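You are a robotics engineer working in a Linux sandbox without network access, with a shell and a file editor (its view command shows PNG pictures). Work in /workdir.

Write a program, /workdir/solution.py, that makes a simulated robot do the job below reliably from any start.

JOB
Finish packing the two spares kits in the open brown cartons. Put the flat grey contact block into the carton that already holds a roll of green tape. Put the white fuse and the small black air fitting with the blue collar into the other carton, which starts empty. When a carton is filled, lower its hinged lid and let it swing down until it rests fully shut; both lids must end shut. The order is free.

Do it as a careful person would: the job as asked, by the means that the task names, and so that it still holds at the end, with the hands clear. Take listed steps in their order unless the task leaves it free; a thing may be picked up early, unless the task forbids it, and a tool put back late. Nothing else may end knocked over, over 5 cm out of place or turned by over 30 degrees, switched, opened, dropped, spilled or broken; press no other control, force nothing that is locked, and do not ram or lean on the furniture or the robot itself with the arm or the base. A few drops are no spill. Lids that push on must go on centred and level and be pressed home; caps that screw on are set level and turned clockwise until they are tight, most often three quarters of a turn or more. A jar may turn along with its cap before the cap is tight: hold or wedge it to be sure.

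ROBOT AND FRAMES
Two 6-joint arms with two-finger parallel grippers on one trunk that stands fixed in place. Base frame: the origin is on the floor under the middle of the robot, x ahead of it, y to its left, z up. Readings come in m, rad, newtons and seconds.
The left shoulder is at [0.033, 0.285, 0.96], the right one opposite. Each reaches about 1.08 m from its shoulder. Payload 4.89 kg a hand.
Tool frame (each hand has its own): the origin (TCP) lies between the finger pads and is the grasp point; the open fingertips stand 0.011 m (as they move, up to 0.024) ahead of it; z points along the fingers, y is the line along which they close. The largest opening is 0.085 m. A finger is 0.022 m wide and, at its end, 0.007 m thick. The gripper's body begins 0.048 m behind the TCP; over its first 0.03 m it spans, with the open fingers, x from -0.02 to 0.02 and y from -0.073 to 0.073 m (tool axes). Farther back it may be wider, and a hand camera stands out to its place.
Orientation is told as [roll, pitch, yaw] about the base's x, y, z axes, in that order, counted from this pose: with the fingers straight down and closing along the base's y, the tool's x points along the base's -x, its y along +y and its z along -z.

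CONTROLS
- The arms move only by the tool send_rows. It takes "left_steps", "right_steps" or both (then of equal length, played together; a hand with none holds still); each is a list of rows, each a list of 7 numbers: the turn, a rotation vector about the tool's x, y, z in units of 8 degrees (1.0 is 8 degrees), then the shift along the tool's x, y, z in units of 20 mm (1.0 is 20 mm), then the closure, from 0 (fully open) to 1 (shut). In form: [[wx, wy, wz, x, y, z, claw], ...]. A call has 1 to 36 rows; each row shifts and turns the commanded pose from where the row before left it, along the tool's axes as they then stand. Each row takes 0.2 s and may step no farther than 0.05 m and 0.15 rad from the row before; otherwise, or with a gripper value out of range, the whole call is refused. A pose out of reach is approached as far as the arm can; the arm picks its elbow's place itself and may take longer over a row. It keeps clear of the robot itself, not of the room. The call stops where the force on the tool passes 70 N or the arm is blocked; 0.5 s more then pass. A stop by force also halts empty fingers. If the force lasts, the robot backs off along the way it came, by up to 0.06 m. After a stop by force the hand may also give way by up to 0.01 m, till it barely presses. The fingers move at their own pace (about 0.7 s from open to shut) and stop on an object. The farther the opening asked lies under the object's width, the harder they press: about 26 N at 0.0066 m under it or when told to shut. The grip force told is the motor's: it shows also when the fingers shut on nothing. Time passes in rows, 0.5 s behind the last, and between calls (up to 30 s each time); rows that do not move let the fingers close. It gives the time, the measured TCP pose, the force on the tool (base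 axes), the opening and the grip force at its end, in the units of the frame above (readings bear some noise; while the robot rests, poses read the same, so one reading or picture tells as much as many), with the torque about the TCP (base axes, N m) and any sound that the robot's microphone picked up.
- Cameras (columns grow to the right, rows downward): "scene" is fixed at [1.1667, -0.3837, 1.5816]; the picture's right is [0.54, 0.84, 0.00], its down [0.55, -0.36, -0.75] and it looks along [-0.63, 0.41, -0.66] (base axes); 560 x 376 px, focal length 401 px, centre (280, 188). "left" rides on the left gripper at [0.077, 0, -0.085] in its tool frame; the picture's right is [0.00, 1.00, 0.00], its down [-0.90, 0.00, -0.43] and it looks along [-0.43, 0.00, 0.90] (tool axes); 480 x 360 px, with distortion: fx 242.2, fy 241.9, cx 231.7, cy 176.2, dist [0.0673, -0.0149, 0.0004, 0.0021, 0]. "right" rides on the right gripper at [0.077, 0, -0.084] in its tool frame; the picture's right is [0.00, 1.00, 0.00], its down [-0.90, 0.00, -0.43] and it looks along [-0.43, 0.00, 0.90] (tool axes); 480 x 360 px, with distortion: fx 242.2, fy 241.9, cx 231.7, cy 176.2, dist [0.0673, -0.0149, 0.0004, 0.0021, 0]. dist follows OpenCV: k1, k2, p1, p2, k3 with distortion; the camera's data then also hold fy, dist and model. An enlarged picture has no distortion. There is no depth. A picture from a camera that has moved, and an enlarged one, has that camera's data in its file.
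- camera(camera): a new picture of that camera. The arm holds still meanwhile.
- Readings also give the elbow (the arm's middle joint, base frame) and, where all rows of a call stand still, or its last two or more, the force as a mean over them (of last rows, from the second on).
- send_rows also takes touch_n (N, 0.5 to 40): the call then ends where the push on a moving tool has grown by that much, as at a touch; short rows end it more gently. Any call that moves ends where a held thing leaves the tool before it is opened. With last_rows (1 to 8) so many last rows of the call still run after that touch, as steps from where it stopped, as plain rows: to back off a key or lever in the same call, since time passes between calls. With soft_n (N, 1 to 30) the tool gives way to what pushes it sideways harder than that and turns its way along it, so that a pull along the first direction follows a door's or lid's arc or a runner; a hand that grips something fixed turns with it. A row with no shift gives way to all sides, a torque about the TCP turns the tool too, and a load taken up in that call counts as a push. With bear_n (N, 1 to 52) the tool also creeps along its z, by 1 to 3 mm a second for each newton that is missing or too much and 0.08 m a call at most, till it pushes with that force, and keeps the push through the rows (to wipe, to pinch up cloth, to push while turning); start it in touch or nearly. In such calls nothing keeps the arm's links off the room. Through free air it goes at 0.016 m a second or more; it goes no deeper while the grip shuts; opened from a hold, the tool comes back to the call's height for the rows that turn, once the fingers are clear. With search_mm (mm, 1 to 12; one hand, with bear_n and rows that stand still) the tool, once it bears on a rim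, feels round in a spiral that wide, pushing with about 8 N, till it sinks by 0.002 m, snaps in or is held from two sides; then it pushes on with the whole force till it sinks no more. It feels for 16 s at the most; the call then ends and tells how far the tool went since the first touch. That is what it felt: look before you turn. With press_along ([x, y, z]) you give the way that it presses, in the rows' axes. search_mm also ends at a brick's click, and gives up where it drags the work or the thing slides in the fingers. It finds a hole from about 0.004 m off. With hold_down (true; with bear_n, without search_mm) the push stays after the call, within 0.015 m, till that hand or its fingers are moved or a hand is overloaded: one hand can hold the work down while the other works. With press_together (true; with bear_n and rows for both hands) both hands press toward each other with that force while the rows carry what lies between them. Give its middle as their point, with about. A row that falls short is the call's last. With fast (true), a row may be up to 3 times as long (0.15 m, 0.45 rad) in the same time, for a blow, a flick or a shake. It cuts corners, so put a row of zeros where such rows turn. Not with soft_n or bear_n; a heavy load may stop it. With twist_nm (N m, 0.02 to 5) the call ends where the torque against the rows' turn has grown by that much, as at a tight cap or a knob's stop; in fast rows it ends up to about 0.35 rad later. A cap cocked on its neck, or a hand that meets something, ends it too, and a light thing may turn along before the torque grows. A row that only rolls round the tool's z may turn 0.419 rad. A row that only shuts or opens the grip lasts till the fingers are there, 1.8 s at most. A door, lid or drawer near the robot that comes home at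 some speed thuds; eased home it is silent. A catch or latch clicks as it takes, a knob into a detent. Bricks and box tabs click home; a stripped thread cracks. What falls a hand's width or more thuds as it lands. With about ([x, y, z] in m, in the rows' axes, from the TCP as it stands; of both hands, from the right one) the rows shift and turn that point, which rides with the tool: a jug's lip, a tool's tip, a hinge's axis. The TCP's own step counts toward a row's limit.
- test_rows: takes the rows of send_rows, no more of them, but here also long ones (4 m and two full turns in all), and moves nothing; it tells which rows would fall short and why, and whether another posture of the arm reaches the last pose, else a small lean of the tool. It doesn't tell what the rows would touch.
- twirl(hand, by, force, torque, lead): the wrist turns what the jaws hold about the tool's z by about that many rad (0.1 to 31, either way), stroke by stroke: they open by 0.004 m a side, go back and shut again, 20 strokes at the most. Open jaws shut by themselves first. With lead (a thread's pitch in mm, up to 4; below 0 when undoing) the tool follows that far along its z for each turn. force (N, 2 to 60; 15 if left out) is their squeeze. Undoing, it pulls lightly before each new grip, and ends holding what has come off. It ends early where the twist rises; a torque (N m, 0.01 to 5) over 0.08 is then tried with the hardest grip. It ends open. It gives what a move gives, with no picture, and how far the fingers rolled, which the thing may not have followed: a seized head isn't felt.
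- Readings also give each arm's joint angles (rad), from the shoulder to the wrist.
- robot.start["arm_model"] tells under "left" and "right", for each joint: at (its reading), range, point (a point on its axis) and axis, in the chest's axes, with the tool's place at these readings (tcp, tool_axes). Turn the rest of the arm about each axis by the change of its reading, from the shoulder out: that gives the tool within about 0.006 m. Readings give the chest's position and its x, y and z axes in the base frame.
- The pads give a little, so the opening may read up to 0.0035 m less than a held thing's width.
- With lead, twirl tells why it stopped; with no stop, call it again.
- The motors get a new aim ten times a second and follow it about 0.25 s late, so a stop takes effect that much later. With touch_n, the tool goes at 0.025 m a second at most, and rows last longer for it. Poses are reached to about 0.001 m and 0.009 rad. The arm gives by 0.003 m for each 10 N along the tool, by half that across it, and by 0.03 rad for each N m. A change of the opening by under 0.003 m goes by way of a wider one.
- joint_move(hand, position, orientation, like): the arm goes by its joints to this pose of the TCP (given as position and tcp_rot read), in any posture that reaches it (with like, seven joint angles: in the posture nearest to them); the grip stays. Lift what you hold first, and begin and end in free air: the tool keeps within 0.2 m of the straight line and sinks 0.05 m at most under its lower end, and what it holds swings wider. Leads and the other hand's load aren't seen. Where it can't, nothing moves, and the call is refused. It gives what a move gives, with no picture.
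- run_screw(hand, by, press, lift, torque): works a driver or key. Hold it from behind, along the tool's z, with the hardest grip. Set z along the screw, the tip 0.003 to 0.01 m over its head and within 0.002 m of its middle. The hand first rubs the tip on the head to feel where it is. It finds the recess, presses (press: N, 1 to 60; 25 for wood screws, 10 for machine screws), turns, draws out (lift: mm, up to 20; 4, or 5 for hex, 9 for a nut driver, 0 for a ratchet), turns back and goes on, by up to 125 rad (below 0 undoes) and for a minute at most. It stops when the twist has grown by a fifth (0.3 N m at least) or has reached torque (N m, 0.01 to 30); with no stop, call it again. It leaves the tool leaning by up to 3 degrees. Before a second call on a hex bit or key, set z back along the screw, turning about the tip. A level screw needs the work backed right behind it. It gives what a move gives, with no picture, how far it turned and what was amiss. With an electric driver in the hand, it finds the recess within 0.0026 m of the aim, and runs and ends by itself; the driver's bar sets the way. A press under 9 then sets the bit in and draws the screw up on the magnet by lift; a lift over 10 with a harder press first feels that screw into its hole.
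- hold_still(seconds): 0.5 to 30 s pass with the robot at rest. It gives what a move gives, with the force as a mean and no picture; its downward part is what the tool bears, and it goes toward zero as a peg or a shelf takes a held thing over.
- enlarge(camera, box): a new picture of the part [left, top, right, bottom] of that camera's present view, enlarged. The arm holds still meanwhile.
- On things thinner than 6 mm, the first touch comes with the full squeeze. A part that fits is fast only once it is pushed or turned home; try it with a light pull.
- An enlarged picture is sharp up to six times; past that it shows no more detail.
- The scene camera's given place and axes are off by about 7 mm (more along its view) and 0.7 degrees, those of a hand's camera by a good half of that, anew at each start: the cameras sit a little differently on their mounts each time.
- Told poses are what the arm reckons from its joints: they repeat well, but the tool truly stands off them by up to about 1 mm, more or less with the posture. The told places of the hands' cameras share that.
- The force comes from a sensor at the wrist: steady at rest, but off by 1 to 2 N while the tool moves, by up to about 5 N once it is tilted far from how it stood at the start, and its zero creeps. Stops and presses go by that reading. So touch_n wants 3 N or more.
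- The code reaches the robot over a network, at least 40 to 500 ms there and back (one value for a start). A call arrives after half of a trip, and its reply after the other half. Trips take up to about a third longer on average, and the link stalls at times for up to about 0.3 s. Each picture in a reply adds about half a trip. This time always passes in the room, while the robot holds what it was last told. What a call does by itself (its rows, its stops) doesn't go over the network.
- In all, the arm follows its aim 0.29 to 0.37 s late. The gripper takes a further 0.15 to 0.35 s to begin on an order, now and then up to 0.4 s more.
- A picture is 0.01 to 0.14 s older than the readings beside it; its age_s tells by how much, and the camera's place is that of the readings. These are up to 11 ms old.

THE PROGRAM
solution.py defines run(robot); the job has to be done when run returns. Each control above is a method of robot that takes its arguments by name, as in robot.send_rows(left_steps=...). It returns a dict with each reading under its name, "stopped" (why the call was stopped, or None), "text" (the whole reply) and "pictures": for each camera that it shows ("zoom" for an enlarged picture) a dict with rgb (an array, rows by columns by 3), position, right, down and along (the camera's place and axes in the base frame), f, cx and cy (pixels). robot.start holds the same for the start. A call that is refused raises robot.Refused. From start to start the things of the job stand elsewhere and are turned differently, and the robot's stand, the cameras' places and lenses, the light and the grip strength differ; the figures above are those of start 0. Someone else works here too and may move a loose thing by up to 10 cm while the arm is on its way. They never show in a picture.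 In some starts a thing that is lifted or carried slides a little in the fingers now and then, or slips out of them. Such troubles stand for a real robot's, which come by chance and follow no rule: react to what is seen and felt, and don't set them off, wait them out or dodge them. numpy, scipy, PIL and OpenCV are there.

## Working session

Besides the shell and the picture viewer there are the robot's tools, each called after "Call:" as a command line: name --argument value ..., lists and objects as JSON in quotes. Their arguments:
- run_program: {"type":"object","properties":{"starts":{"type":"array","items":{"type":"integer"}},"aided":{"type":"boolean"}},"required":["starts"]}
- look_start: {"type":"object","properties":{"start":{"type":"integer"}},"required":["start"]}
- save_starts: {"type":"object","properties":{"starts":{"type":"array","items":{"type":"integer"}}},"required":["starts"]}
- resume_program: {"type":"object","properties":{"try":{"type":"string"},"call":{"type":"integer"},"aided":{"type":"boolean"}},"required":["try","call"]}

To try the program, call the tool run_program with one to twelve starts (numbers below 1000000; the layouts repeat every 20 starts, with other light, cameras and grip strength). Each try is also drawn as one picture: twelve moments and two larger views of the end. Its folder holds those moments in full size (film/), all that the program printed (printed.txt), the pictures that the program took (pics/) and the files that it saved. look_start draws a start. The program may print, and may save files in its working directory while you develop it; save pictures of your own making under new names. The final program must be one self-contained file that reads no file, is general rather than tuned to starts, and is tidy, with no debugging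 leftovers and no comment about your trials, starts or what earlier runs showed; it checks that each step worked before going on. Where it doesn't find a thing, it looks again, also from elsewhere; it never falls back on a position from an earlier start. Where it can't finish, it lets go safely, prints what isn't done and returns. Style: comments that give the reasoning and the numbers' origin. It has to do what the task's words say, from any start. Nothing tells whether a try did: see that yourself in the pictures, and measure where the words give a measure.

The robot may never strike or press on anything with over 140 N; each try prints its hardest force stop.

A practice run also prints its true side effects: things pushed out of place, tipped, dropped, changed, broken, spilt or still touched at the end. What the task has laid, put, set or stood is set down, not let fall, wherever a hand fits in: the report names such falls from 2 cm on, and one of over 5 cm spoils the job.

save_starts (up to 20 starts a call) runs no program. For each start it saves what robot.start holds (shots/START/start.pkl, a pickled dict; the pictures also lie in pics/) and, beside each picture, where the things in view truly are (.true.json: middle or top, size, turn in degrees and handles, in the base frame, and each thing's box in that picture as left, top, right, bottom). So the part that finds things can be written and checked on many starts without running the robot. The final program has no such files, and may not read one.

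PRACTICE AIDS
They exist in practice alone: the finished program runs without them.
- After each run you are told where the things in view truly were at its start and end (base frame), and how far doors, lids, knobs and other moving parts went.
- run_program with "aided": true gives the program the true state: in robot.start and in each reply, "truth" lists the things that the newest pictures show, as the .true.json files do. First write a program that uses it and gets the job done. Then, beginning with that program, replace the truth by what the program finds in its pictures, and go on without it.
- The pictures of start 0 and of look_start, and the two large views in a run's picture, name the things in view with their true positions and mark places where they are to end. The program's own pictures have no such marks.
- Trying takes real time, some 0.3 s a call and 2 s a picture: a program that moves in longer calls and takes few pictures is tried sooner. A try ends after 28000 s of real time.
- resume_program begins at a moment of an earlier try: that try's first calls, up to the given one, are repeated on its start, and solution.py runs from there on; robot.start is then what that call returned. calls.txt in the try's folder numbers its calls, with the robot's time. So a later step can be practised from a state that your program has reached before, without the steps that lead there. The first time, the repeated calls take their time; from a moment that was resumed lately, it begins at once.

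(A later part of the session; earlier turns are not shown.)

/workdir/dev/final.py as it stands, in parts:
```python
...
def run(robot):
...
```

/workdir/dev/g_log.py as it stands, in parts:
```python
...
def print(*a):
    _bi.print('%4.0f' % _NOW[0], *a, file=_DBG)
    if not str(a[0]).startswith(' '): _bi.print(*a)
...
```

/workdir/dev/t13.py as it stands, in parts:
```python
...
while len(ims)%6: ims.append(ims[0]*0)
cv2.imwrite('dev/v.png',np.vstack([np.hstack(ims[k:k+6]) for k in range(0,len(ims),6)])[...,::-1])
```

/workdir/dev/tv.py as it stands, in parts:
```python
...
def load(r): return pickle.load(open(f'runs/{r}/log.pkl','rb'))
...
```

```bash
cd /workdir && sed -n 1,420p solution.py
```

```text
"""Pack two spares kits: three parts go into two cartons, then both lids are shut.

Lengths are in m and angles in rad, in the base frame, unless a comment says otherwise.
"""
import contextlib
import copy
import functools
import itertools
from dataclasses import dataclass, field, replace

import cv2
import numpy as np
from scipy import ndimage
from scipy.spatial.transform import Rotation

deg = np.radians
UP = np.array([0.0, 0.0, 1.0])

# Sizes of the things of the job.
CARTON = np.array([0.124, 0.160, 0.076])  # outside: along the hinge, toward the hinge, high
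WALL, FLOOR = 0.004, 0.003
LID = np.array([0.124, 0.166, 0.003])     # along the hinge, from the hinge, thick
HINGE = np.array([0.0, 0.080, 0.077])     # from the middle of the carton's underside
TAPE = np.array([0.062, 0.062, 0.019])
BLOCK, FITTING, FUSE = "contact block", "air fitting", "fuse"
# Along the part, across it, high.
SIZES = {BLOCK: np.array([0.076, 0.052, 0.016]), FITTING: np.array([0.018, 0.018, 0.024]),
         FUSE: np.array([0.051, 0.014, 0.014])}
BLOCK_BODY = np.array([0.066, 0.052, 0.013])  # without its two clips
LYING_COLLAR = np.array([0.011, 0.0, 0.012])  # what shows of it, from the middle of the fitting's underside

# Only the first guess for a bench's height: the cartons' size in the pictures
# gives the real one, and the fingertips feel for it before each grip.
USUAL_BENCH = 0.80
MAX_OPENING = 0.085
LENS = np.array([0.077, 0.0, -0.085])  # a hand's camera, in its tool frame


# ---------------------------------------------------------------- geometry

def turn(axis, angle):
    return Rotation.from_euler(axis, angle).as_matrix()


def wrap(angle, period=2 * np.pi):
    return (angle + period / 2) % period - period / 2


CORNERS = np.array(list(itertools.product((-0.5, 0.5), repeat=3)))


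@dataclass
class Box:
    centre: np.ndarray
    axes: np.ndarray
    size: np.ndarray

    def corners(self):
        return self.centre + (CORNERS * self.size) @ self.axes.T

    def distance(self, points):
        """Distance of points from the box, below zero inside it."""
        beyond = np.abs((points - self.centre) @ self.axes) - self.size / 2
        return np.linalg.norm(np.maximum(beyond, 0), axis=-1) + np.minimum(beyond.max(axis=-1), 0)


def standing_box(foot, yaw, size):
    return Box(foot + UP * size[2] / 2, turn("z", yaw), size)


@dataclass
class Carton:
    """Its own axes: x along the hinge, y toward the hinge, z up."""
    foot: np.ndarray   # middle of the underside
    yaw: float
    lid: float         # 0 is shut

    def point(self, local):
        return self.foot + np.asarray(local) @ turn("z", self.yaw).T

    def body(self):
        return standing_box(self.foot, self.yaw, CARTON)

    def lid_axes(self, angle):
        """Columns: along the hinge, from the free edge to the hinge, out of the lid's back."""
        return turn("z", self.yaw) @ turn("x", -angle)

    def lid_box(self):
        axes = self.lid_axes(self.lid)
        return Box(self.point(HINGE) + axes @ [0, -LID[1] / 2, LID[2] / 2], axes, LID)

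    def inset(self, points):
        """How far points lie inside the four walls, seen from above."""
        return -Box(self.foot, turn("z", self.yaw), np.append(CARTON[:2] - 2 * WALL, 9.0)).distance(points)

    def wall_distance(self, points):
        return np.maximum(self.body().distance(points), self.inset(points))


def tip_ahead(opening):
    """How far the fingertips stand ahead of the TCP.

    Each finger swings on a 57.5 mm link; that gives the stated 11 mm open and 24 mm shut.
    """
    return np.sqrt(0.0575 ** 2 - (opening / 2 - 0.0055) ** 2) - 0.033


def finger_outline(opening):
    """Corner points of one finger's outer side, tip first (tool frame, x and y > 0).

    Taken from pictures of the gripper in profile, at three openings.
    """
    half, tip = opening / 2, tip_ahead(opening)
    return np.array([[0.011, half, tip], [0.011, half + 0.007, tip], [0.011, half + 0.014, tip - 0.010],
                     [0.015, half + 0.015, tip - 0.040], [0.012, half + 0.034, tip - 0.048],
                     [0.020, 0.065 + 0.09 * opening, tip - 0.092], [0.020, 0.060, tip - 0.100]])


@dataclass
class Part:
    name: str
    foot: np.ndarray   # middle of the underside
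    yaw: float         # of its length
    upright: bool = False  # a fitting that stands on an end can be gripped from any side
    colour: str = "blue"   # of the end that a fitting is known by: its collar, or its base if that is on top

    def box(self):
        lying = self.name == FITTING and not self.upright
        return standing_box(self.foot, self.yaw, SIZES[self.name][::-1] if lying else SIZES[self.name])

    def end(self):
        return self.foot + (UP * SIZES[FITTING][2] if self.upright else turn("z", self.yaw) @ LYING_COLLAR)


# ---------------------------------------------------------------- pictures

class View:
    """A picture with its camera. Colours are scaled so that the lit bench reads (1, 1, 1)."""

    def __init__(self, picture):
        self.origin = np.array(picture["position"], float)
        self.axes = np.array([picture["right"], picture["down"], picture["along"]], float)
        self.focal = np.array([picture["f"], picture.get("fy", picture["f"])])
        self.centre = np.array([picture["cx"], picture["cy"]]) - 0.5  # as an array index
        self.dist = picture.get("dist")
        rgb = np.asarray(picture["rgb"], np.float32)
        self.shape = rgb.shape[:2]
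        # The white bench is the brightest large thing in view. Clipped pixels tell no colour,
        # but their weakest channel, which clips last, still tells how bright it is.
        usable = rgb[rgb.max(axis=2) < 253]
        level = usable.min(axis=1)
        white = np.median(usable[level >= np.percentile(level, 88)], axis=0)
        self.rgb = rgb / white * white.min() / np.percentile(rgb.min(axis=2), 94)
        self.hidden = np.zeros(self.shape, bool)  # pixels to be left out

    def project(self, points):
        seen = (np.asarray(points) - self.origin) @ self.axes.T
        flat = seen[..., :2] / np.maximum(seen[..., 2:], 0.01)
        if self.dist is not None:
            k1, k2, p1, p2, k3 = self.dist
            x, y = np.moveaxis(np.clip(flat, -1.2, 1.2), -1, 0)  # the series fails beyond the picture
            r2 = x * x + y * y
            radial = r2 * (k1 + r2 * (k2 + r2 * k3))
            flat = flat + np.stack([x * radial + 2 * p1 * x * y + p2 * (r2 + 2 * x * x),
                                    y * radial + 2 * p2 * x * y + p1 * (r2 + 2 * y * y)], axis=-1)
        return flat * self.focal + self.centre

    def on_level(self, pixel, height):
        """Where the ray of a pixel meets a level plane, with the distortion left out."""
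        ray = np.append((pixel - self.centre) / self.focal, 1.0) @ self.axes
        return self.origin + ray * (height - self.origin[2]) / min(ray[2], -1e-3)

    def cover(self, solids, grow=0):
        """Mask of the pixels that convex solids, given by their corners, cover."""
        mask = np.zeros(self.shape, np.uint8)
        for corners in solids:
            pixels = np.clip(self.project(corners), -4000, 4000).round().astype(np.int32)
            cv2.fillConvexPoly(mask, cv2.convexHull(pixels), 1)
        if grow:
            mask = cv2.dilate(mask, np.ones((2 * grow + 1,) * 2, np.uint8))
        return mask > 0

    def bare(self):
        """Mask of the bare bench: the largest pale smooth region, and any other that is half as large."""
        shade = cv2.medianBlur(cv2.GaussianBlur(np.log(self.rgb[..., 2] + 0.05), (0, 0), 1.0), 5)  # without scratches
        smooth = (np.hypot(*np.gradient(shade)) < 0.02) & colourless(self.rgb) & (self.rgb[..., 1] > 0.5)
        labels, _ = ndimage.label(ndimage.binary_opening(smooth, iterations=3))
        areas = np.bincount(labels.ravel(), weights=((labels > 0) & (self.rgb[..., 1] > 0.8)).ravel())
        return areas[labels] > areas.max() / 2

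    def without(self, solids, grow=0):
        """The same view with what the solids cover left out."""
        view = copy.copy(self)
        view.hidden = self.hidden | self.cover(solids, grow)
        return view

    def only_into(self, carton):
        """The same view with all but a carton's mouth left out."""
        view = copy.copy(self)
        mouth = Box(carton.point(UP * CARTON[2]), turn("z", carton.yaw), CARTON * [1, 1, 0])
        view.hidden = self.hidden | ~self.cover([mouth.corners()])
        return view


def pick_up(image, pixels, outside=0.0):
    """The image's values at a 2-D array of pixel places."""
    return cv2.remap(image.astype(np.float32, copy=False), pixels.astype(np.float32), None,
                     cv2.INTER_LINEAR, borderValue=(outside,) * 3)


def colourless(rgb):
    return np.ptp(rgb, axis=-1) < 0.24 * rgb[..., 1]  # the block has 0.1, tape and card over 0.35


def colour_masks(rgb):
    """Card, tape and the fitting's two ends by their channel ratios, which shade leaves alone.

    As log(r/g), log(g/b): card is about (0.35, 0.5), tape (-0.5, 0.45), the blue collar
    (-0.6, -0.6) and the brass base (0.1, 0.45).
    """
    r, g, b = np.moveaxis(np.log(rgb + 0.02), -1, 0)
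    return {"brown": (r - g > 0.17) & (r - g < 0.75) & (g - b > 0.2) & (rgb[..., 0] > 0.12),
            "green": (g - r > 0.2) & (g - b > 0.2) & (rgb[..., 1] > 0.12),
            "brass": (r - g > -0.1) & (g - b > 0.18) & (g - b > 2.2 * (r - g) + 0.1) & (rgb[..., 1] > 0.12),
            "blue": (b - r > 0.35) & (b - g > 0.15) & (rgb[..., 2] > 0.2)}


def fit_outline(view, signal, solids, values, spread, reaches):
    """Move a model until its outline lies where the signal falls off.

    solids(values) gives the corners of the model's boxes; spread is how far each value may be
    off; reaches are the search lengths in pixels, one round each. Returns the values and the
    share of the outline in view that lies on an edge.
    """
    values, spread = np.array(values, float), np.array(spread, float)
    signal = cv2.GaussianBlur(signal.astype(np.float32), (0, 0), 0.8)
    along = np.linspace(0.08, 0.92, 14)[:, None]
    share = 0.0
    for reach in reaches:
        boxes = np.array(solids(values))
        hulls = [cv2.convexHull(view.project(box).astype(np.float32), returnPoints=False)[:, 0] for box in boxes]
        which, first, second = np.array([(k, a, b) for k, hull in enumerate(hulls)
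                                         for a, b in zip(hull, np.roll(hull, -1))]).T

        def outline(boxes):
            return view.project(boxes[which, first][:, None] * (1 - along) + boxes[which, second][:, None] * along)

        pixels = outline(boxes)
        tangent = np.gradient(pixels, axis=1).reshape(-1, 2)
        length = np.linalg.norm(tangent, axis=1, keepdims=True)
        normal = tangent[:, ::-1] * [1, -1] / np.maximum(length, 1e-6)
        pixels = pixels.reshape(-1, 2)
        steps = np.arange(-reach - 1, reach + 1.1, 0.5)
        across = pixels[:, None] + steps[:, None] * normal[:, None]
        inner = pick_up(view.cover(boxes), (pixels + 3 * normal)[None])[0] > 0.5
        usable = ~inner & (length[:, 0] > 0.4) & (pick_up(view.hidden, across, 1.0).max(axis=1) < 0.5)
        fall = -np.gradient(pick_up(signal, across), 0.5, axis=1)
        # Of two like edges the nearer one counts; the middle of its slope gives the place.
        peak = np.argmax(fall * (1 - 0.4 * (steps / steps[-1]) ** 2), axis=1)
        top = fall[np.arange(len(fall)), peak]
        slope = np.maximum(fall - top[:, None] / 2, 0) * (np.abs(steps - steps[peak][:, None]) < 2.1)
        offset = slope @ steps / (slope.sum(axis=1) + 1e-9)
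        found = usable & (top > 0.04)
        if found.sum() < 10:  # from close by, only a shorter search may fit into the picture
            share = 0.0
            continue
        gain = np.stack([((outline(np.array(solids(values + change))).reshape(-1, 2) - pixels) * normal).sum(axis=1)
                         for change in np.diag(spread / 100)], axis=1)[found] * 100
        move = np.zeros(len(values))
        for width in np.geomspace(reach, max(0.7, reach / 5), 6):  # strays count less and less
            weight = 1 / (1 + ((offset[found] - gain @ move) / width) ** 2) ** 2
            move = np.linalg.solve((gain.T * weight) @ gain + np.eye(len(values)), (gain.T * weight) @ offset[found])
        values += move * spread
        share = np.sum(np.abs(offset[found] - gain @ move) < 1.5) / usable.sum()
    return values, share


def camera_offset(view, tcp, axes, opening):
    """How far the hand camera sits off its told place (tool frame), by where it sees the fingertips,
    and how well they match (a right fit has 0.35 and more)."""
    # The last 20 mm of a pad: 22 mm wide, 6.5 mm thick, with 4 mm off the tip's two corners.
    pad = np.array([[side * x, opening / 2 + y, tip_ahead(opening) - z] for side in (-1, 1)
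                    for y in (0, 0.0065) for x, z in ((0.011, 0.020), (0.011, 0.004), (0.007, 0))])

    def tips(offset):
        return [tcp + (pad * [1, side, 1] - offset) @ axes.T for side in (-1, 1)]
    dark = -np.clip(view.rgb.mean(axis=2), 0.3, 1.0)  # the pads' own shades lie under 0.3
    # A camera may be off by 1 cm across its view and 2 cm along it, which is more than one search reaches.
    seeds = np.array(list(itertools.product((0, -0.007, 0.007), (0, -0.007, 0.007), (0, -0.012, 0.012))))
    fits = [fit_outline(view, dark, tips, seed, [0.003] * 3, (14, 10, 6, 3, 3)) for seed in seeds @ view.axes @ axes]
    # Edges behind the fingers can match too, but then the outline holds more than dark pad.
    return max(((offset, share * np.mean(dark[view.cover(tips(offset))] > -0.4)) for offset, share in fits),
               key=lambda fit: fit[1])


def carton_solids(*cartons):
    return [box.corners() for carton in cartons for box in (carton.body(), carton.lid_box())]


def without_cartons(view, cartons):
    """The same view with the cartons left out, but for their lowest 2 cm, which a part may lie in front of."""
    lowest = [-np.inf, -np.inf, cartons[0].foot[2] + 0.02]
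    return view.without([np.maximum(corners, lowest) for corners in carton_solids(*cartons)], grow=1)


def rough_cartons(view, bench):
    """Open cartons among the brown patches of a view, to about 1 cm; the best match first."""
    brown = cv2.morphologyEx(colour_masks(cv2.blur(view.rgb, (3, 3)))["brown"].astype(np.uint8),
                             cv2.MORPH_CLOSE, np.ones((5, 5), np.uint8))
    labels, count = ndimage.label(ndimage.binary_fill_holes(brown))  # labels and contents are holes
    found = []
    for label in range(1, count + 1):
        patch = (labels == label) & ~view.hidden
        if patch.sum() < 600:
            continue
        middle = view.on_level(np.array(ndimage.center_of_mass(patch))[::-1], bench + CARTON[2])
        if not 0.25 < middle[0] < 1.1 or abs(middle[1]) > 0.8:  # out of both arms' reach
            continue

        def as_carton(values):
            return Carton(np.array([values[0], values[1], bench]), values[2], values[3])

        def overlap(values):
            model = view.cover(carton_solids(as_carton(values))) & ~view.hidden
            return np.count_nonzero(model & patch) / np.count_nonzero(model | patch)

        # An open lid leans back a little and draws the patch's middle some 4 cm toward the hinge.
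        seeds = [np.array([middle[0] + 0.04 * np.sin(yaw), middle[1] - 0.04 * np.cos(yaw), yaw, deg(110)])
                 for yaw in deg(np.arange(0, 360, 30))]
        climbs = [climb(overlap, seed, [0.02, 0.02, 0.15, 0.1], 2) for seed in seeds]
        score, values = climb(overlap, max(climbs, key=lambda c: c[0])[1], [0.005, 0.005, 0.04, 0.04], 2)
        if score > 0.7:
            found.append((score, as_carton(values)))
    return [carton for _, carton in sorted(found, key=lambda f: -f[0])]


def climb(score, values, steps, rounds):
    """Step each value up or down while the score rises; halve the steps each round."""
    best = score(values)
    for shrink in 0.5 ** np.arange(rounds):
        moves = np.vstack([np.diag(steps), -np.diag(steps)]) * shrink
        for _ in range(8):
            before = best
            for move in moves:
                reached = score(values + move)
                if reached > best:
                    best, values = reached, values + move
            if best == before:
                break
    return best, values


def fit_carton(view, guess, reaches=(24, 18, 12, 8, 5, 3, 3)):
    """The carton near a guess, to about 1 mm, and the share of its outline that matches."""
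    def as_carton(values):
        return Carton(values[:3], values[3], values[4])
    # Red less blue is zero on all greys, lit or shaded, and 0.2 to 0.45 on card.
    warmth = np.clip(view.rgb[..., 0] - view.rgb[..., 2], 0, 0.35) * 2
    values, share = fit_outline(view, warmth, lambda values: carton_solids(as_carton(values)),
                                [*guess.foot, guess.yaw, guess.lid], [0.01, 0.01, 0.004, 0.05, 0.05], reaches)
    return as_carton(values), share


def card_overlap(view, carton):
    """How well the card in a view and a carton's outline cover each other, from 0 to 1."""
    card = ndimage.binary_fill_holes(colour_masks(cv2.blur(view.rgb, (3, 3)))["brown"] | view.hidden) & ~view.hidden
    model = view.cover(carton_solids(carton)) & ~view.hidden
    labels, _ = ndimage.label(card)
    card = np.isin(labels, labels[model & card])  # other brown things do not count
    return np.count_nonzero(model & card) / max(np.count_nonzero(model | card), 1)


def stands_at(view, carton):
    """Whether a view from just above a carton shows it where it is thought to be."""
    now, share = fit_carton(view, carton, (10, 7, 5, 3, 3))  # a longer search strays onto the walls' inner edges
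    # With only two or three of its edges in view, the fit may be 1 cm off.
    return share > 0.6 and np.linalg.norm((now.foot - carton.foot)[:2]) < 0.011


def refit_lid(view, carton):
    """As fit_carton, for a carton whose lid may by now stand at any angle."""
    guess = max((replace(carton, lid=lid) for lid in deg(np.arange(0, 150, 10))),
                key=lambda guess: card_overlap(view, guess))
    return fit_carton(view, guess)


# ---------------------------------------------------------------- finding the parts

class Patch:
    """A view redrawn from straight above at one height: 1 mm a pixel, rows along u, columns along v."""

    def __init__(self, view, centre, yaw, reach):
        steps = np.arange(-round(reach * 1000), round(reach * 1000) + 1) / 1000
        u, v = turn("z", yaw).T[:2]
        self.view = view
        self.points = centre + steps[:, None, None] * u + steps[None, :, None] * v
        self.pixels = view.project(self.points).astype(np.float32)
        self.rgb = pick_up(view.rgb, self.pixels)
        self.seen = ndimage.minimum_filter(pick_up(view.hidden, self.pixels, 1.0) < 0.01, 5)

    def bare(self):
        return (pick_up(self.view.bare, self.pixels) > 0.5) & self.seen

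    def beside_card(self):
        """Mask of what is seen and not at a carton's foot: only that counts as a part's surroundings."""
        return self.seen & ~ndimage.maximum_filter(colour_masks(self.rgb)["brown"], 7)

    def slopes(self, full):
        """Change of shade per mm along u and v, as a share of a full edge's: no edge counts more."""
        # The blue channel sets the grey and white parts off best.
        shade = np.log(cv2.GaussianBlur(self.rgb[..., 2], (0, 0), 0.7) + 0.05)
        return np.clip(np.array(np.gradient(shade)) / full, -1, 1) * self.seen

    def plain(self, darkest, brightest=np.inf):
        """Mask of what is colourless and of a brightness between two limits."""
        return colourless(self.rgb) & (self.rgb[..., 1] > darkest) & (self.rgb[..., 1] < brightest) & self.seen
```

```bash
cd /workdir && sed -n 860,1290p solution.py; cat runs/029_start400/pics/038_zoom.json
```

```text
        place_costs = (turned[rows, 4] + crowding(room_gap(hand, places, points, cartons))
                       + sum(brushing(box.distance(in_base(places, points)).min(axis=1)) for box in boxes)
                       + times_failed(places, failed))
        doubts = (0.5 * twist + 100 * abs(aside) + 5 * askew + 0.3 * np.abs(picks[:, 4])
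                  + 0.5 * out_of_sight(picks, part, cartons) + times_failed(picks, failed))
        for play, opening_cost in ((0.024, 0.0), (0.012, 0.4)):
            opening = min(width + play, MAX_OPENING)
            points = np.vstack([hand_points(opening), hand_points(width)])  # no wall between finger and part
            pick_costs = (doubts + opening_cost + crowding(room_gap(hand, picks, points, cartons))
                          + clutter_cost(clutter, picks, points))
            tipping = np.abs(picks[:, None, 4] - places[:, 4])
            costs = (pick_costs[:, None] + place_costs + 0.1 * np.abs(picks[:, None, 3] - places[:, 3])
                     + np.where(tipping < deg(11), 4 * tipping, np.inf))
            options += [Plan(hand, part, width, opening, pick, places[row.argmin()], final, row.min())
                        for pick, row in zip(picks, costs) if np.isfinite(row.min())]
    for plan in sorted(options, key=lambda plan: plan.cost):
        way = in_steps([plan.pick, *plan.carry_way(), plan.place], 0.015)
        if room_gap(hand, way, hand_points(plan.width), cartons).min() >= 0.004:
            return plan
    return None


def lid_pose(carton, angle, lean, radius=LID_RADIUS, off=0.002):
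    """The pose with the inner edge of the hinge-side fingertip `off` behind the back of a lid at an angle.

    The fingers lie along the lid while it leans back, and point down from there on.
    """
    yaw = wrap(carton.yaw, np.pi)
    side = np.sign(np.cos(carton.yaw - yaw))
    return pose_with([0, side * FORK / 2, tip_ahead(FORK)],
                     carton.point(HINGE) + carton.lid_axes(angle) @ [0, -radius, off],
                     yaw, lean, side * min(0, np.pi / 2 - angle))


# ---------------------------------------------------------------- the job

@dataclass
class Kit:
    carton: Carton
    tape: np.ndarray   # the middle of the roll's top, or None
    packed: dict = field(default_factory=dict)

    def wanted(self):
        return [FITTING, FUSE] if self.tape is None else [BLOCK]

    def label(self):
        return "the carton without tape" if self.tape is None else "the carton with the tape"

    def spots(self, part):
        """Where a part fits in, as rows [x, y, z, yaw, cost]."""
        if part.name == BLOCK:  # the 45 mm beside the roll are too few, so it lies flat on top
            middle = aim = self.tape
            grid = np.arange(-8, 9, 4), np.arange(-8, 9, 4), [-15, 0, 15]  # mm, mm, degrees
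        else:
            # The hand leans toward the robot: the fitting goes to the far side, and the fuse after it.
            far = np.sign(np.cos(self.carton.yaw))
            middle = self.carton.point(UP * FLOOR)
            aim = self.carton.point([far * (0.033 if part.name == FITTING else -0.012), 0, FLOOR])
            grid = np.arange(-42, 43, 6), np.arange(-30, 31, 10), np.arange(-45, 46, 15)
        rows = []
        for x, y, yaw in itertools.product(*grid):
            placed = replace(part, foot=middle + turn("z", self.carton.yaw) @ [x / 1000, y / 1000, 0],
                             yaw=self.carton.yaw + deg(yaw))
            edges = np.linspace(*np.split(placed.box().corners(), 2), 9)
            cost = (20 * np.linalg.norm(placed.foot - aim) + deg(abs(yaw)) + crowding(self.carton.inset(edges).min())
                    + sum(brushing(other.box().distance(edges).min()) for other in self.packed.values()))
            if np.isfinite(cost):
                rows.append([*placed.foot, placed.yaw, cost])
        return np.array(rows)


class Job:
    def __init__(self, robot):
        self.robot = robot
        self.hands = [Hand(robot, "left"), Hand(robot, "right")]
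        self.hand = None   # the one at work
        self.bench = USUAL_BENCH
        self.kits = []
        self.plan = None   # of the part last gripped
        self.failed = []   # the poses at which a grip or a setting down came to nothing

    def cartons(self):
        return [kit.carton for kit in self.kits]

    def middle(self):
        return np.mean([carton.foot for carton in self.cartons()], axis=0)

    def nearest_hands(self, point):
        return sorted(self.hands, key=lambda hand: np.linalg.norm(hand.base - point))

    def set_bench(self, height):
        for kit in self.kits:
            kit.carton.foot[2] = height
            if kit.tape is not None:
                kit.tape[2] = height + FLOOR + TAPE[2]
        self.bench = height

    # Getting about.

    def travel(self, hand, goal):
        """Go straight if that keeps clear of the cartons, else over their lids (0.24 m high)."""
        start_high, goal_high = (moved(pose, UP * max(self.bench + 0.32 - pose[2], 0)) for pose in (hand.pose, goal))
        ways = [[goal], [start_high, goal], [goal_high, goal], [start_high, goal_high, goal]]
        gaps = [room_gap(hand, in_steps([hand.pose, *way], 0.02)[1:], hand_points(hand.opening), self.cartons()).min()
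                for way in ways]
        hand.move(ways[np.argmax(np.minimum(gaps, 0.025))])

    def park(self, hand):
        """Up and out beside the trunk, where it is out of the other's way and casts no shadow."""
        rest = np.array([*hand.base + [0.34, hand.side * 0.03, 0.24], 0, 0, 0])
        if np.linalg.norm(hand.pose - rest) > 0.05:
            self.travel(hand, rest)

    def use(self, hand):
        if hand is not self.hand:
            self.park(self.hands[hand is self.hands[0]])
            self.hand = hand

    def hover(self, target, height, hands=None, yaw=0.0):
        """Point a hand at a place from a height, leaning toward its shoulder no more than reach and lids call for."""
        for slant, hand in itertools.product(deg([0, 8, 16, 24, 32]), hands or [self.hand]):
            for heading in (0.0, np.arctan2(*(target - hand.base)[1::-1])):
                pose = pose_with([0, 0, height], target, yaw, *slant * turn("z", heading - yaw)[:2, 0])
                if room_gap(hand, pose[None], hand_points(MAX_OPENING), self.cartons())[0] > 0.015:
                    self.use(hand)
                    hand.closure = 0.0
                    self.travel(hand, pose)
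                    return hand
        if hands is None:
            return self.hover(target, height, self.nearest_hands(target), yaw)
        if yaw:
            return self.hover(target, height, hands)
        raise Setback("a place to be looked at is out of reach")

    # The cartons.

    def survey(self, place):
        """The open carton nearest to a place, measured from above it, or None."""
        hand = self.hover(place, 0.33, self.nearest_hands(place)[:1])
        picture = hand.picture()
        hand.calibrate(picture)
        view = hand.view(picture)
        for guess in sorted(rough_cartons(view, self.bench), key=lambda c: np.linalg.norm(c.foot - place)):
            carton, share = fit_carton(view, guess)
            if share > 0.8 and np.linalg.norm(carton.foot - place) < 0.2:  # a right fit has 0.9 and more
                return carton
        return None

    def find_kits(self):
        """Measure both cartons, beginning where the scene camera shows them, and see which holds the tape."""
        places = [carton.foot for carton in rough_cartons(View(self.robot.start["pictures"]["scene"]), self.bench)]
        places += [np.array([x, y, self.bench]) for x in (0.62, 0.5, 0.74) for y in (0.2, -0.2, 0, 0.35, -0.35)]
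        for place in places:
            if any(np.linalg.norm(carton.foot - place) < 0.12 for carton in self.cartons()):
                continue
            try:
                carton = self.survey(place)
                if carton and np.linalg.norm(carton.foot - place) > 0.05:  # its floor is seen only from right above
                    carton = self.survey(carton.foot)
            except Setback as setback:
                print("Looking for the cartons:", setback)
                continue
            if carton and all(np.linalg.norm(other.foot - carton.foot) > 0.1 for other in self.cartons()):
                self.kits.append(Kit(carton, find_tape(self.hand.enlarged_view(), carton)))
            if len(self.kits) == 2:
                break
        if len(self.kits) < 2 or (self.kits[0].tape is None) == (self.kits[1].tape is None):
            raise Setback("no pair of open cartons, one with tape and one without, was found")
        self.set_bench(self.middle()[2])
        self.kits.sort(key=lambda kit: kit.tape is None)

    def update(self, kit):
        """Measure a carton anew, as it is loose. Returns a close view into it."""
        carton = self.survey(kit.carton.foot)
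        if carton is None:
            raise Setback(f"{kit.label()} is not seen where it was")
        kit.carton = carton
        view = self.hand.enlarged_view()
        if kit.tape is not None and not kit.packed:
            seen = find_tape(view, carton)
            kit.tape = kit.tape if seen is None else seen
        self.set_bench(self.bench)
        return view

    # The parts.

    def look_for(self, name, place, height, reach, yaw):
        """Look down at a place on the bench. Returns the part, or None, and the view."""
        place = np.append(place[:2], self.bench)
        # The hand stays over the stretch around the cartons: farther out stand tall machines.
        aim = self.middle() + np.clip(place - self.middle(), [-0.2, -0.33, 0], [0.16, 0.33, 0])
        view = self.hover(aim, height, yaw=yaw).enlarged_view()
        return find_part(without_cartons(view, self.cartons()), name, place, reach), view

    def measure(self, name, place, yaws):
        """The part near a place, from close above it, and the clutter around it; or None."""
        for yaw in yaws:
            for _ in range(3):
                part, view = self.look_for(name, place, 0.17, 0.11, yaw)
                if part is None:
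                    break
                if np.linalg.norm((part.foot - place)[:2]) < 0.03:
                    return part, Clutter(view, part, self.cartons())
                place = part.foot
        return None

    def find(self, name, last_seen):
        """As measure, wherever the part is on the bench: first where it was, then ever farther out."""
        # A view may have misled, so each failed grip brings up another side to look from.
        yaws = np.roll(SIDES, -len(self.failed))
        found = last_seen is not None and self.measure(name, last_seen, yaws[:1])
        if found:
            return found
        grid = [np.array([x, y, 0]) for x in (0, -0.12, 0.1) for y in (0, 0.15, -0.15, 0.3, -0.3)]
        # The second round has the camera on the hand's far side, for what lies behind a carton.
        for yaw, offset in itertools.product(SIDES[[0, 3]], sorted(grid, key=np.linalg.norm)):
            part, _ = self.look_for(name, self.middle() + offset, 0.29, 0.19, yaw)
            found = part and self.measure(name, part.foot, yaws)
            # Lettering on a machine can pass for a part, but only what lies on the bench keeps its
            # place from one view to the next; each view is good to 7 mm.
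            if found and np.linalg.norm(found[0].foot - part.foot) < 0.014:
                return found
        return None

    def free_spots(self, part, clutters):
        """Bare places in the latest look that shows any, the more room the better, as rows [x, y, z, yaw, cost]."""
        for clutter in reversed(clutters):
            feet = clutter.points[::10, ::10].reshape(-1, 3)
            room = np.minimum(clutter.room[::10, ::10].ravel() - part.box().size[0] / 2,
                              np.min([carton.body().distance(feet) for carton in self.cartons()], axis=0) - 0.07)
            best = [k for k in np.argsort(-room)[:12] if room[k] > 0.005]
            if best:
                return np.array([[*feet[k], yaw, -20 * room[k] + abs(yaw)] for k in best for yaw in deg([-30, 0, 30])])
        return []

    def choose_plan(self, kit, part, clutters, fetched_out):
        """A part that lies hemmed in goes to a free spot first; from there, any way into the carton will do."""
        boxes = [packed.box() for packed in kit.packed.values()]
        last_resorts = []
        for final, spots in ((True, kit.spots(part)), (False, self.free_spots(part, clutters))):
            for hand in self.nearest_hands(kit.carton.foot) if len(spots) else ():
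                plan = plan_move(hand, part, spots, final, self.cartons(), boxes, clutters[-1], self.failed)
                if plan and (plan.cost < RISKY or final and fetched_out):
                    return plan
                last_resorts += [plan] if plan else []
        if not last_resorts:
            raise Setback("there is no room for the fingers around it")
        return min(last_resorts, key=lambda plan: plan.cost)

    def check_still_there(self, plan):
        """Returns how far the part is off the middle between the pads."""
        hand = plan.hand
        if not plan.look or out_of_sight(hand.pose[None], plan.part, self.cartons())[0]:
            return np.zeros(3)  # touch and the fingers' opening have to tell
        shift = shift_from(hand.view(hand.picture()), plan.part)
        along, across = (None, None) if shift is None else shift[:2] @ turn("z", plan.pick[3])[:2, :2]
        # The camera looks along the pads at a flat angle, so it tells that way to 1 cm only.
        if shift is None or abs(across) > 0.009 or abs(along) > 0.013:
            raise Setback("it no longer lies where it did")
        return turn("z", plan.pick[3]) @ [0, across, 0]

    def grip(self, plan):
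        hand = plan.hand
        self.use(hand)
        hand.closure = 1 - plan.opening / MAX_OPENING
        self.travel(hand, plan.carry_way()[0])
        if hand.move([moved(plan.pick, UP * 0.035)], step=0.005, touch=4):
            raise Setback("the hand met something above it")
        correction = self.check_still_there(plan)
        plan.pick, plan.part.foot = moved(plan.pick, correction), plan.part.foot + correction
        hand.move([moved(plan.pick, UP * 0.035)])
        # The tips go down as the fingers shut, so the open ones meet the bench that much below the pose.
        sink = (tip_ahead(plan.width) - tip_ahead(plan.opening)) * np.cos(plan.pick[4]) + 0.001
        error = hand.feel_down(moved(plan.pick, -UP * sink))
        if error > 0.010:  # more than sight is off, less than the lowest part is high
            raise Setback("a finger came down on something")
        self.set_bench(self.bench + error)
        plan.pick, plan.place = moved(plan.pick, UP * error), moved(plan.place, UP * error)
        plan.part.foot[2] += error
        hand.move([plan.pick])
        self.check_still_there(plan)
        hand.open_to(0.0)
        # The pads give by up to 3.5 mm. The fitting's body is 4 mm thinner than its base, and the
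        # block 10 mm shorter without its clips.
        least = plan.width - (0.014 if plan.width > BLOCK_BODY[0] else 0.008)
        held = hand.opening
        if not least < held < plan.width + 0.008:
            hand.open_to(plan.opening)
            raise Setback(f"the fingers shut to {held * 1000:.0f} mm")
        hand.least_opening = least
        self.plan = plan

    def set_down(self, plan):
        """Lower the held part till it rests, let go and rise."""
        hand = plan.hand
        # It touches early if it has slid in the fingers, or meets the fitting, which is 24 mm high.
        if hand.feel_down(plan.place) > 0.028:
            self.failed.append(plan.place)
            raise Setback("it met something on the way down")
        hand.open_to(hand.opening + 0.010)
        hand.move([moved(hand.pose, UP * CARRY)], step=0.02)

    def carry(self, plan, kit):
        hand = plan.hand
        hand.move(plan.carry_way(), step=0.015)
        if plan.final and plan.look and not stands_at(hand.view(hand.picture()), kit.carton):
            raise Setback(f"{kit.label()} no longer stands where it did")
        self.set_down(plan)

    def back_off(self):
        """After a setback: put back what is still held, and bring the hand up into free air."""
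        hand = self.hand
        hand.move([moved(hand.pose, UP * max(self.bench + CARRY + 0.025 - hand.pose[2], 0))], step=0.02)
        if hand.least_opening:
            self.travel(hand, self.plan.carry_way()[0])
            with contextlib.suppress(Setback):  # however this ends, the part is as low as it will go
                hand.feel_down(self.plan.pick)
            hand.open_to(self.plan.opening)
            hand.move([moved(hand.pose, UP * CARRY)], step=0.02)

    def pack(self, kit, name):
        """Get one part into its carton; True once it is seen there."""
        last_seen, fetched_out, clutters, self.failed = None, False, [], []
        for _ in range(10):
            gripped = False
            try:
                self.use(self.nearest_hands(kit.carton.foot)[0])
                found = self.find(name, last_seen)
                if not found:
                    print(f"The {name} is nowhere to be seen on the bench.")
                    return self.see_packed(kit, name)
                part, clutter = found
                clutters.append(clutter)
                plan = self.choose_plan(kit, part, clutters, fetched_out)
                # Found again where it was: the close views, with so much hidden, may have raised a false alarm.
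                plan.look = fetched_out or last_seen is None or np.linalg.norm(part.foot - last_seen) > 0.008
                last_seen, fetched_out = part.foot, False
                self.failed.append(plan.pick)  # until the grip has proved good
                self.grip(plan)
                self.failed.pop()
                gripped = True
                self.carry(plan, kit)
                if not plan.final:
                    last_seen, fetched_out = plan.place[:3], True
                elif self.see_packed(kit, name):
                    return True
            except Setback as setback:
                print(f"The {name}: {setback}.")
                with contextlib.suppress(Setback):
                    self.back_off()
                    if gripped and self.see_packed(kit, name):  # it was on its way, and may have got there
                        return True
        return False

    def see_packed(self, kit, name):
        view = self.update(kit)
        part = find_packed(view, kit.carton, name)
        if part:
            kit.packed[name] = part
        return part is not None

    # The lids.

    def lower_lid(self, carton, look):
        """Lead the lid down along its arc, since its stiff hinge holds it at any angle; True if it is felt to rest."""
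        hand = self.nearest_hands(carton.foot)[0]
        self.use(hand)
        angles = np.linspace(carton.lid, deg(4), max(int(carton.lid / deg(5)), 1) + 1)
        for lean in deg([0, 10, 20, 30]):
            above = lid_pose(carton, carton.lid, lean, radius=0.21, off=0.025)
            arc = [lid_pose(carton, angle, lean) for angle in angles]
            if hand.wrist(np.array([above, *arc]))[2].min() > 0.015:
                break
        hand.closure = 1 - FORK / MAX_OPENING
        self.travel(hand, above)
        if look and not stands_at(hand.view(hand.picture()), carton):
            raise Setback("the carton no longer stands where it did")
        if hand.move([lid_pose(carton, carton.lid, lean, off=0.025)], step=0.005, touch=4):
            raise Setback("a finger met its edge")
        hand.move(arc[:1], step=0.01)
        if hand.move(arc[1:], touch=12):  # well over the 5 N by which the reading strays with the tilt
            raise Setback("something holds it up")
        # Leaning, a corner of the fingertip touches first.
        gap = hand.feel_down(moved(lid_pose(carton, 0.0, lean, off=LID[2]), UP * 0.011 * np.sin(lean)))
        hand.move([moved(hand.pose, UP * 0.06)], step=0.02)
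        return gap < 0.004

    def shut(self, kit):
        """Shut a carton's lid; True once it is both felt and seen to be down."""
        for attempt in range(4):
            felt = False
            try:
                felt = self.lower_lid(kit.carton, look=attempt == 0)  # later ones follow a fresh measurement
            except Setback as setback:
                print(f"The lid of {kit.label()}: {setback}.")
                with contextlib.suppress(Setback):
                    self.hand.move([moved(self.hand.pose, UP * 0.08)], step=0.02)
            with contextlib.suppress(Setback):
                hand = self.hover(kit.carton.foot, 0.33)
                carton, share = refit_lid(hand.view(hand.picture()), kit.carton)
                kit.carton = carton if share > 0.7 else self.survey(kit.carton.foot) or kit.carton
                self.set_bench(self.bench)
                if felt and kit.carton.lid < deg(8):  # from above, the angle is told to a few degrees only
                    return True
        return False

    def work(self):
        """Do the job; returns what is left undone."""
        try:
            self.find_kits()
        except Setback as setback:
            return [f"everything, as {setback}"]
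        undone = []
        for kit in self.kits:
            missing = [name for name in kit.wanted() if not self.pack(kit, name)]
            undone += [f"the {name} is not in {kit.label()}" for name in missing]
            if missing or not self.shut(kit):  # an unfilled carton is left open
                undone.append(f"the lid of {kit.label()} is not shut")
        return undone


def run(robot):
    job = Job(robot)
    undone = job.work()
    with contextlib.suppress(Setback):
        if job.hand:
            job.back_off()
            job.park(job.hand)
    print("Not done: " + "; ".join(undone) + "." if undone else "Both kits are packed and shut.")
{"position": [0.5939, 0.1988, 1.2151], "right": [0.001, 1.0, 0.0026], "down": [0.9033, -0.0021, 0.429], "along": [0.429, 0.002, -0.9033], "f": 420.4, "cx": 240.2, "cy": 265.1, "age_s": 0.041}
```

```bash
cd /workdir && cat > dev/blocks.py <<'E'
"""Contact sheet: the last enlarged look straight into the tape carton in each run."""
import sys,glob,json,os,numpy as np,cv2
from PIL import Image
ims=[]
for r in sorted(sum([glob.glob(f'runs/{p}_start*') for p in sys.argv[1:]],[])):
    files=sorted(f for f in glob.glob(r+'/pics/*.png') if not os.path.basename(f).startswith('000'))
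    looks=[]
    for a,f in zip(files,files[1:]):
        # a survey: a hand picture followed by a zoom from the same place
        if f.endswith('_zoom.png') and not a.endswith('_zoom.png'):
            pa,pf=(np.array(json.load(open(x[:-3]+'json'))['position']) for x in (a,f))
            if np.linalg.norm(pa-pf)<0.002: looks.append((f,pf))
    def green(f):
        im=np.array(Image.open(f).convert('RGB'));h,w,_=im.shape
        R,G,B=np.moveaxis(np.log(im[h//4:h*3//4,w//3:w*2//3]/255+.02),-1,0)
        return ((G-R>.15)&(G-B>.15)).mean()
    tape=max(looks[:4],key=lambda l:green(l[0]))
    near=[l for l in looks if np.linalg.norm((l[1]-tape[1])[:2])<0.07]
    f=near[-1][0]; print(r,os.path.basename(tape[0]),[os.path.basename(n[0]) for n in near])
    im=np.array(Image.open(f).convert('RGB'));h,w,_=im.shape
    im=cv2.resize(im[h//8:h*7//8,w//6:w*5//6],(300,254),interpolation=cv2.INTER_AREA)
    cv2.putText(im,r.split('start')[1],(4,18),0,.6,(255,255,0),2);ims.append(im)
while len(ims)%5: ims.append(ims[0]*0)
Image.fromarray(np.vstack([np.hstack(ims[k:k+5]) for k in range(0,len(ims),5)])).save('dev/v.png')
E
python3 dev/blocks.py 029 030
```

```text
runs/029_start400 010_zoom.png ['010_zoom.png', '038_zoom.png']
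runs/029_start401 010_zoom.png ['010_zoom.png', '037_zoom.png']
runs/029_start402 010_zoom.png ['010_zoom.png', '038_zoom.png']
runs/029_start403 010_zoom.png ['010_zoom.png', '038_zoom.png']
runs/029_start404 005_zoom.png ['005_zoom.png', '039_zoom.png']
runs/029_start405 005_zoom.png ['005_zoom.png', '039_zoom.png']
runs/029_start406 004_zoom.png ['004_zoom.png', '040_zoom.png']
runs/029_start407 005_zoom.png ['005_zoom.png', '040_zoom.png']
runs/029_start408 005_zoom.png ['005_zoom.png', '040_zoom.png']
runs/029_start409 012_zoom.png ['012_zoom.png', '040_zoom.png']
runs/030_start410 005_zoom.png ['005_zoom.png', '039_zoom.png']
runs/030_start411 005_zoom.png ['005_zoom.png', '039_zoom.png']
runs/030_start412 009_zoom.png ['009_zoom.png', '038_zoom.png']
runs/030_start413 010_zoom.png ['010_zoom.png', '038_zoom.png']
runs/030_start414 010_zoom.png ['010_zoom.png', '037_zoom.png']
runs/030_start415 005_zoom.png ['005_zoom.png', '039_zoom.png']
runs/030_start416 010_zoom.png ['010_zoom.png', '038_zoom.png']
runs/030_start417 010_zoom.png ['010_zoom.png', '038_zoom.png']
runs/030_start418 005_zoom.png ['005_zoom.png', '040_zoom.png']
runs/030_start419 010_zoom.png ['010_zoom.png', '069_zoom.png']
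```

View /workdir/dev/v.png

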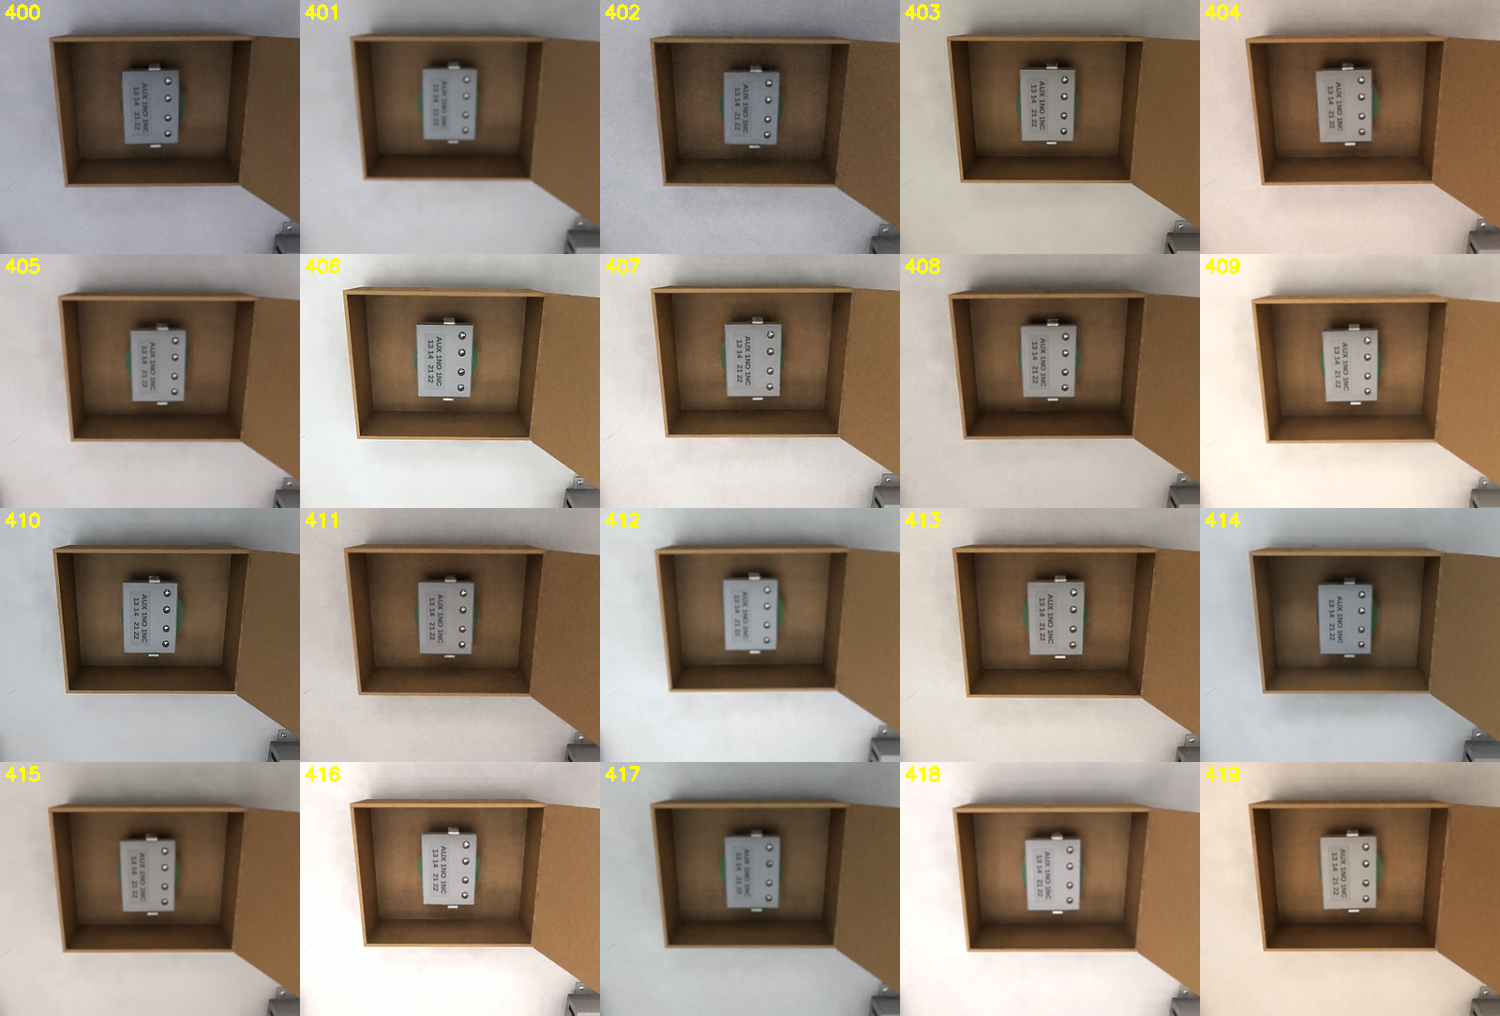

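```bash
cd /workdir && for d in runs/029_start* runs/030_start*; do echo "== $d"; cat $d/printed.txt; cmp -s $d/solution.py solution.py || echo DIFFERENT; done
```

```text
== runs/029_start400
Both kits are packed and shut.
== runs/029_start401
Both kits are packed and shut.
== runs/029_start402
The air fitting: it no longer lies where it did.
The fuse: it slipped out of the fingers.
The fuse: it slipped out of the fingers.
Both kits are packed and shut.
== runs/029_start403
The air fitting: it no longer lies where it did.
Both kits are packed and shut.
== runs/029_start404
Both kits are packed and shut.
== runs/029_start405
Both kits are packed and shut.
== runs/029_start406
Both kits are packed and shut.
== runs/029_start407
Both kits are packed and shut.
== runs/029_start408
Both kits are packed and shut.
== runs/029_start409
Both kits are packed and shut.
== runs/030_start410
Both kits are packed and shut.
== runs/030_start411
Both kits are packed and shut.
== runs/030_start412
Both kits are packed and shut.
== runs/030_start413
The air fitting: it no longer lies where it did.
Both kits are packed and shut.
== runs/030_start414
Both kits are packed and shut.
== runs/030_start415
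The air fitting: it no longer lies where it did.
The fuse: it slipped out of the fingers.
The fuse: it slipped out of the fingers.
Both kits are packed and shut.
== runs/030_start416
Both kits are packed and shut.
== runs/030_start417
Both kits are packed and shut.
== runs/030_start418
The fuse: it no longer lies where it did.
Both kits are packed and shut.
== runs/030_start419
The contact block: it no longer lies where it did.
Both kits are packed and shut.
```

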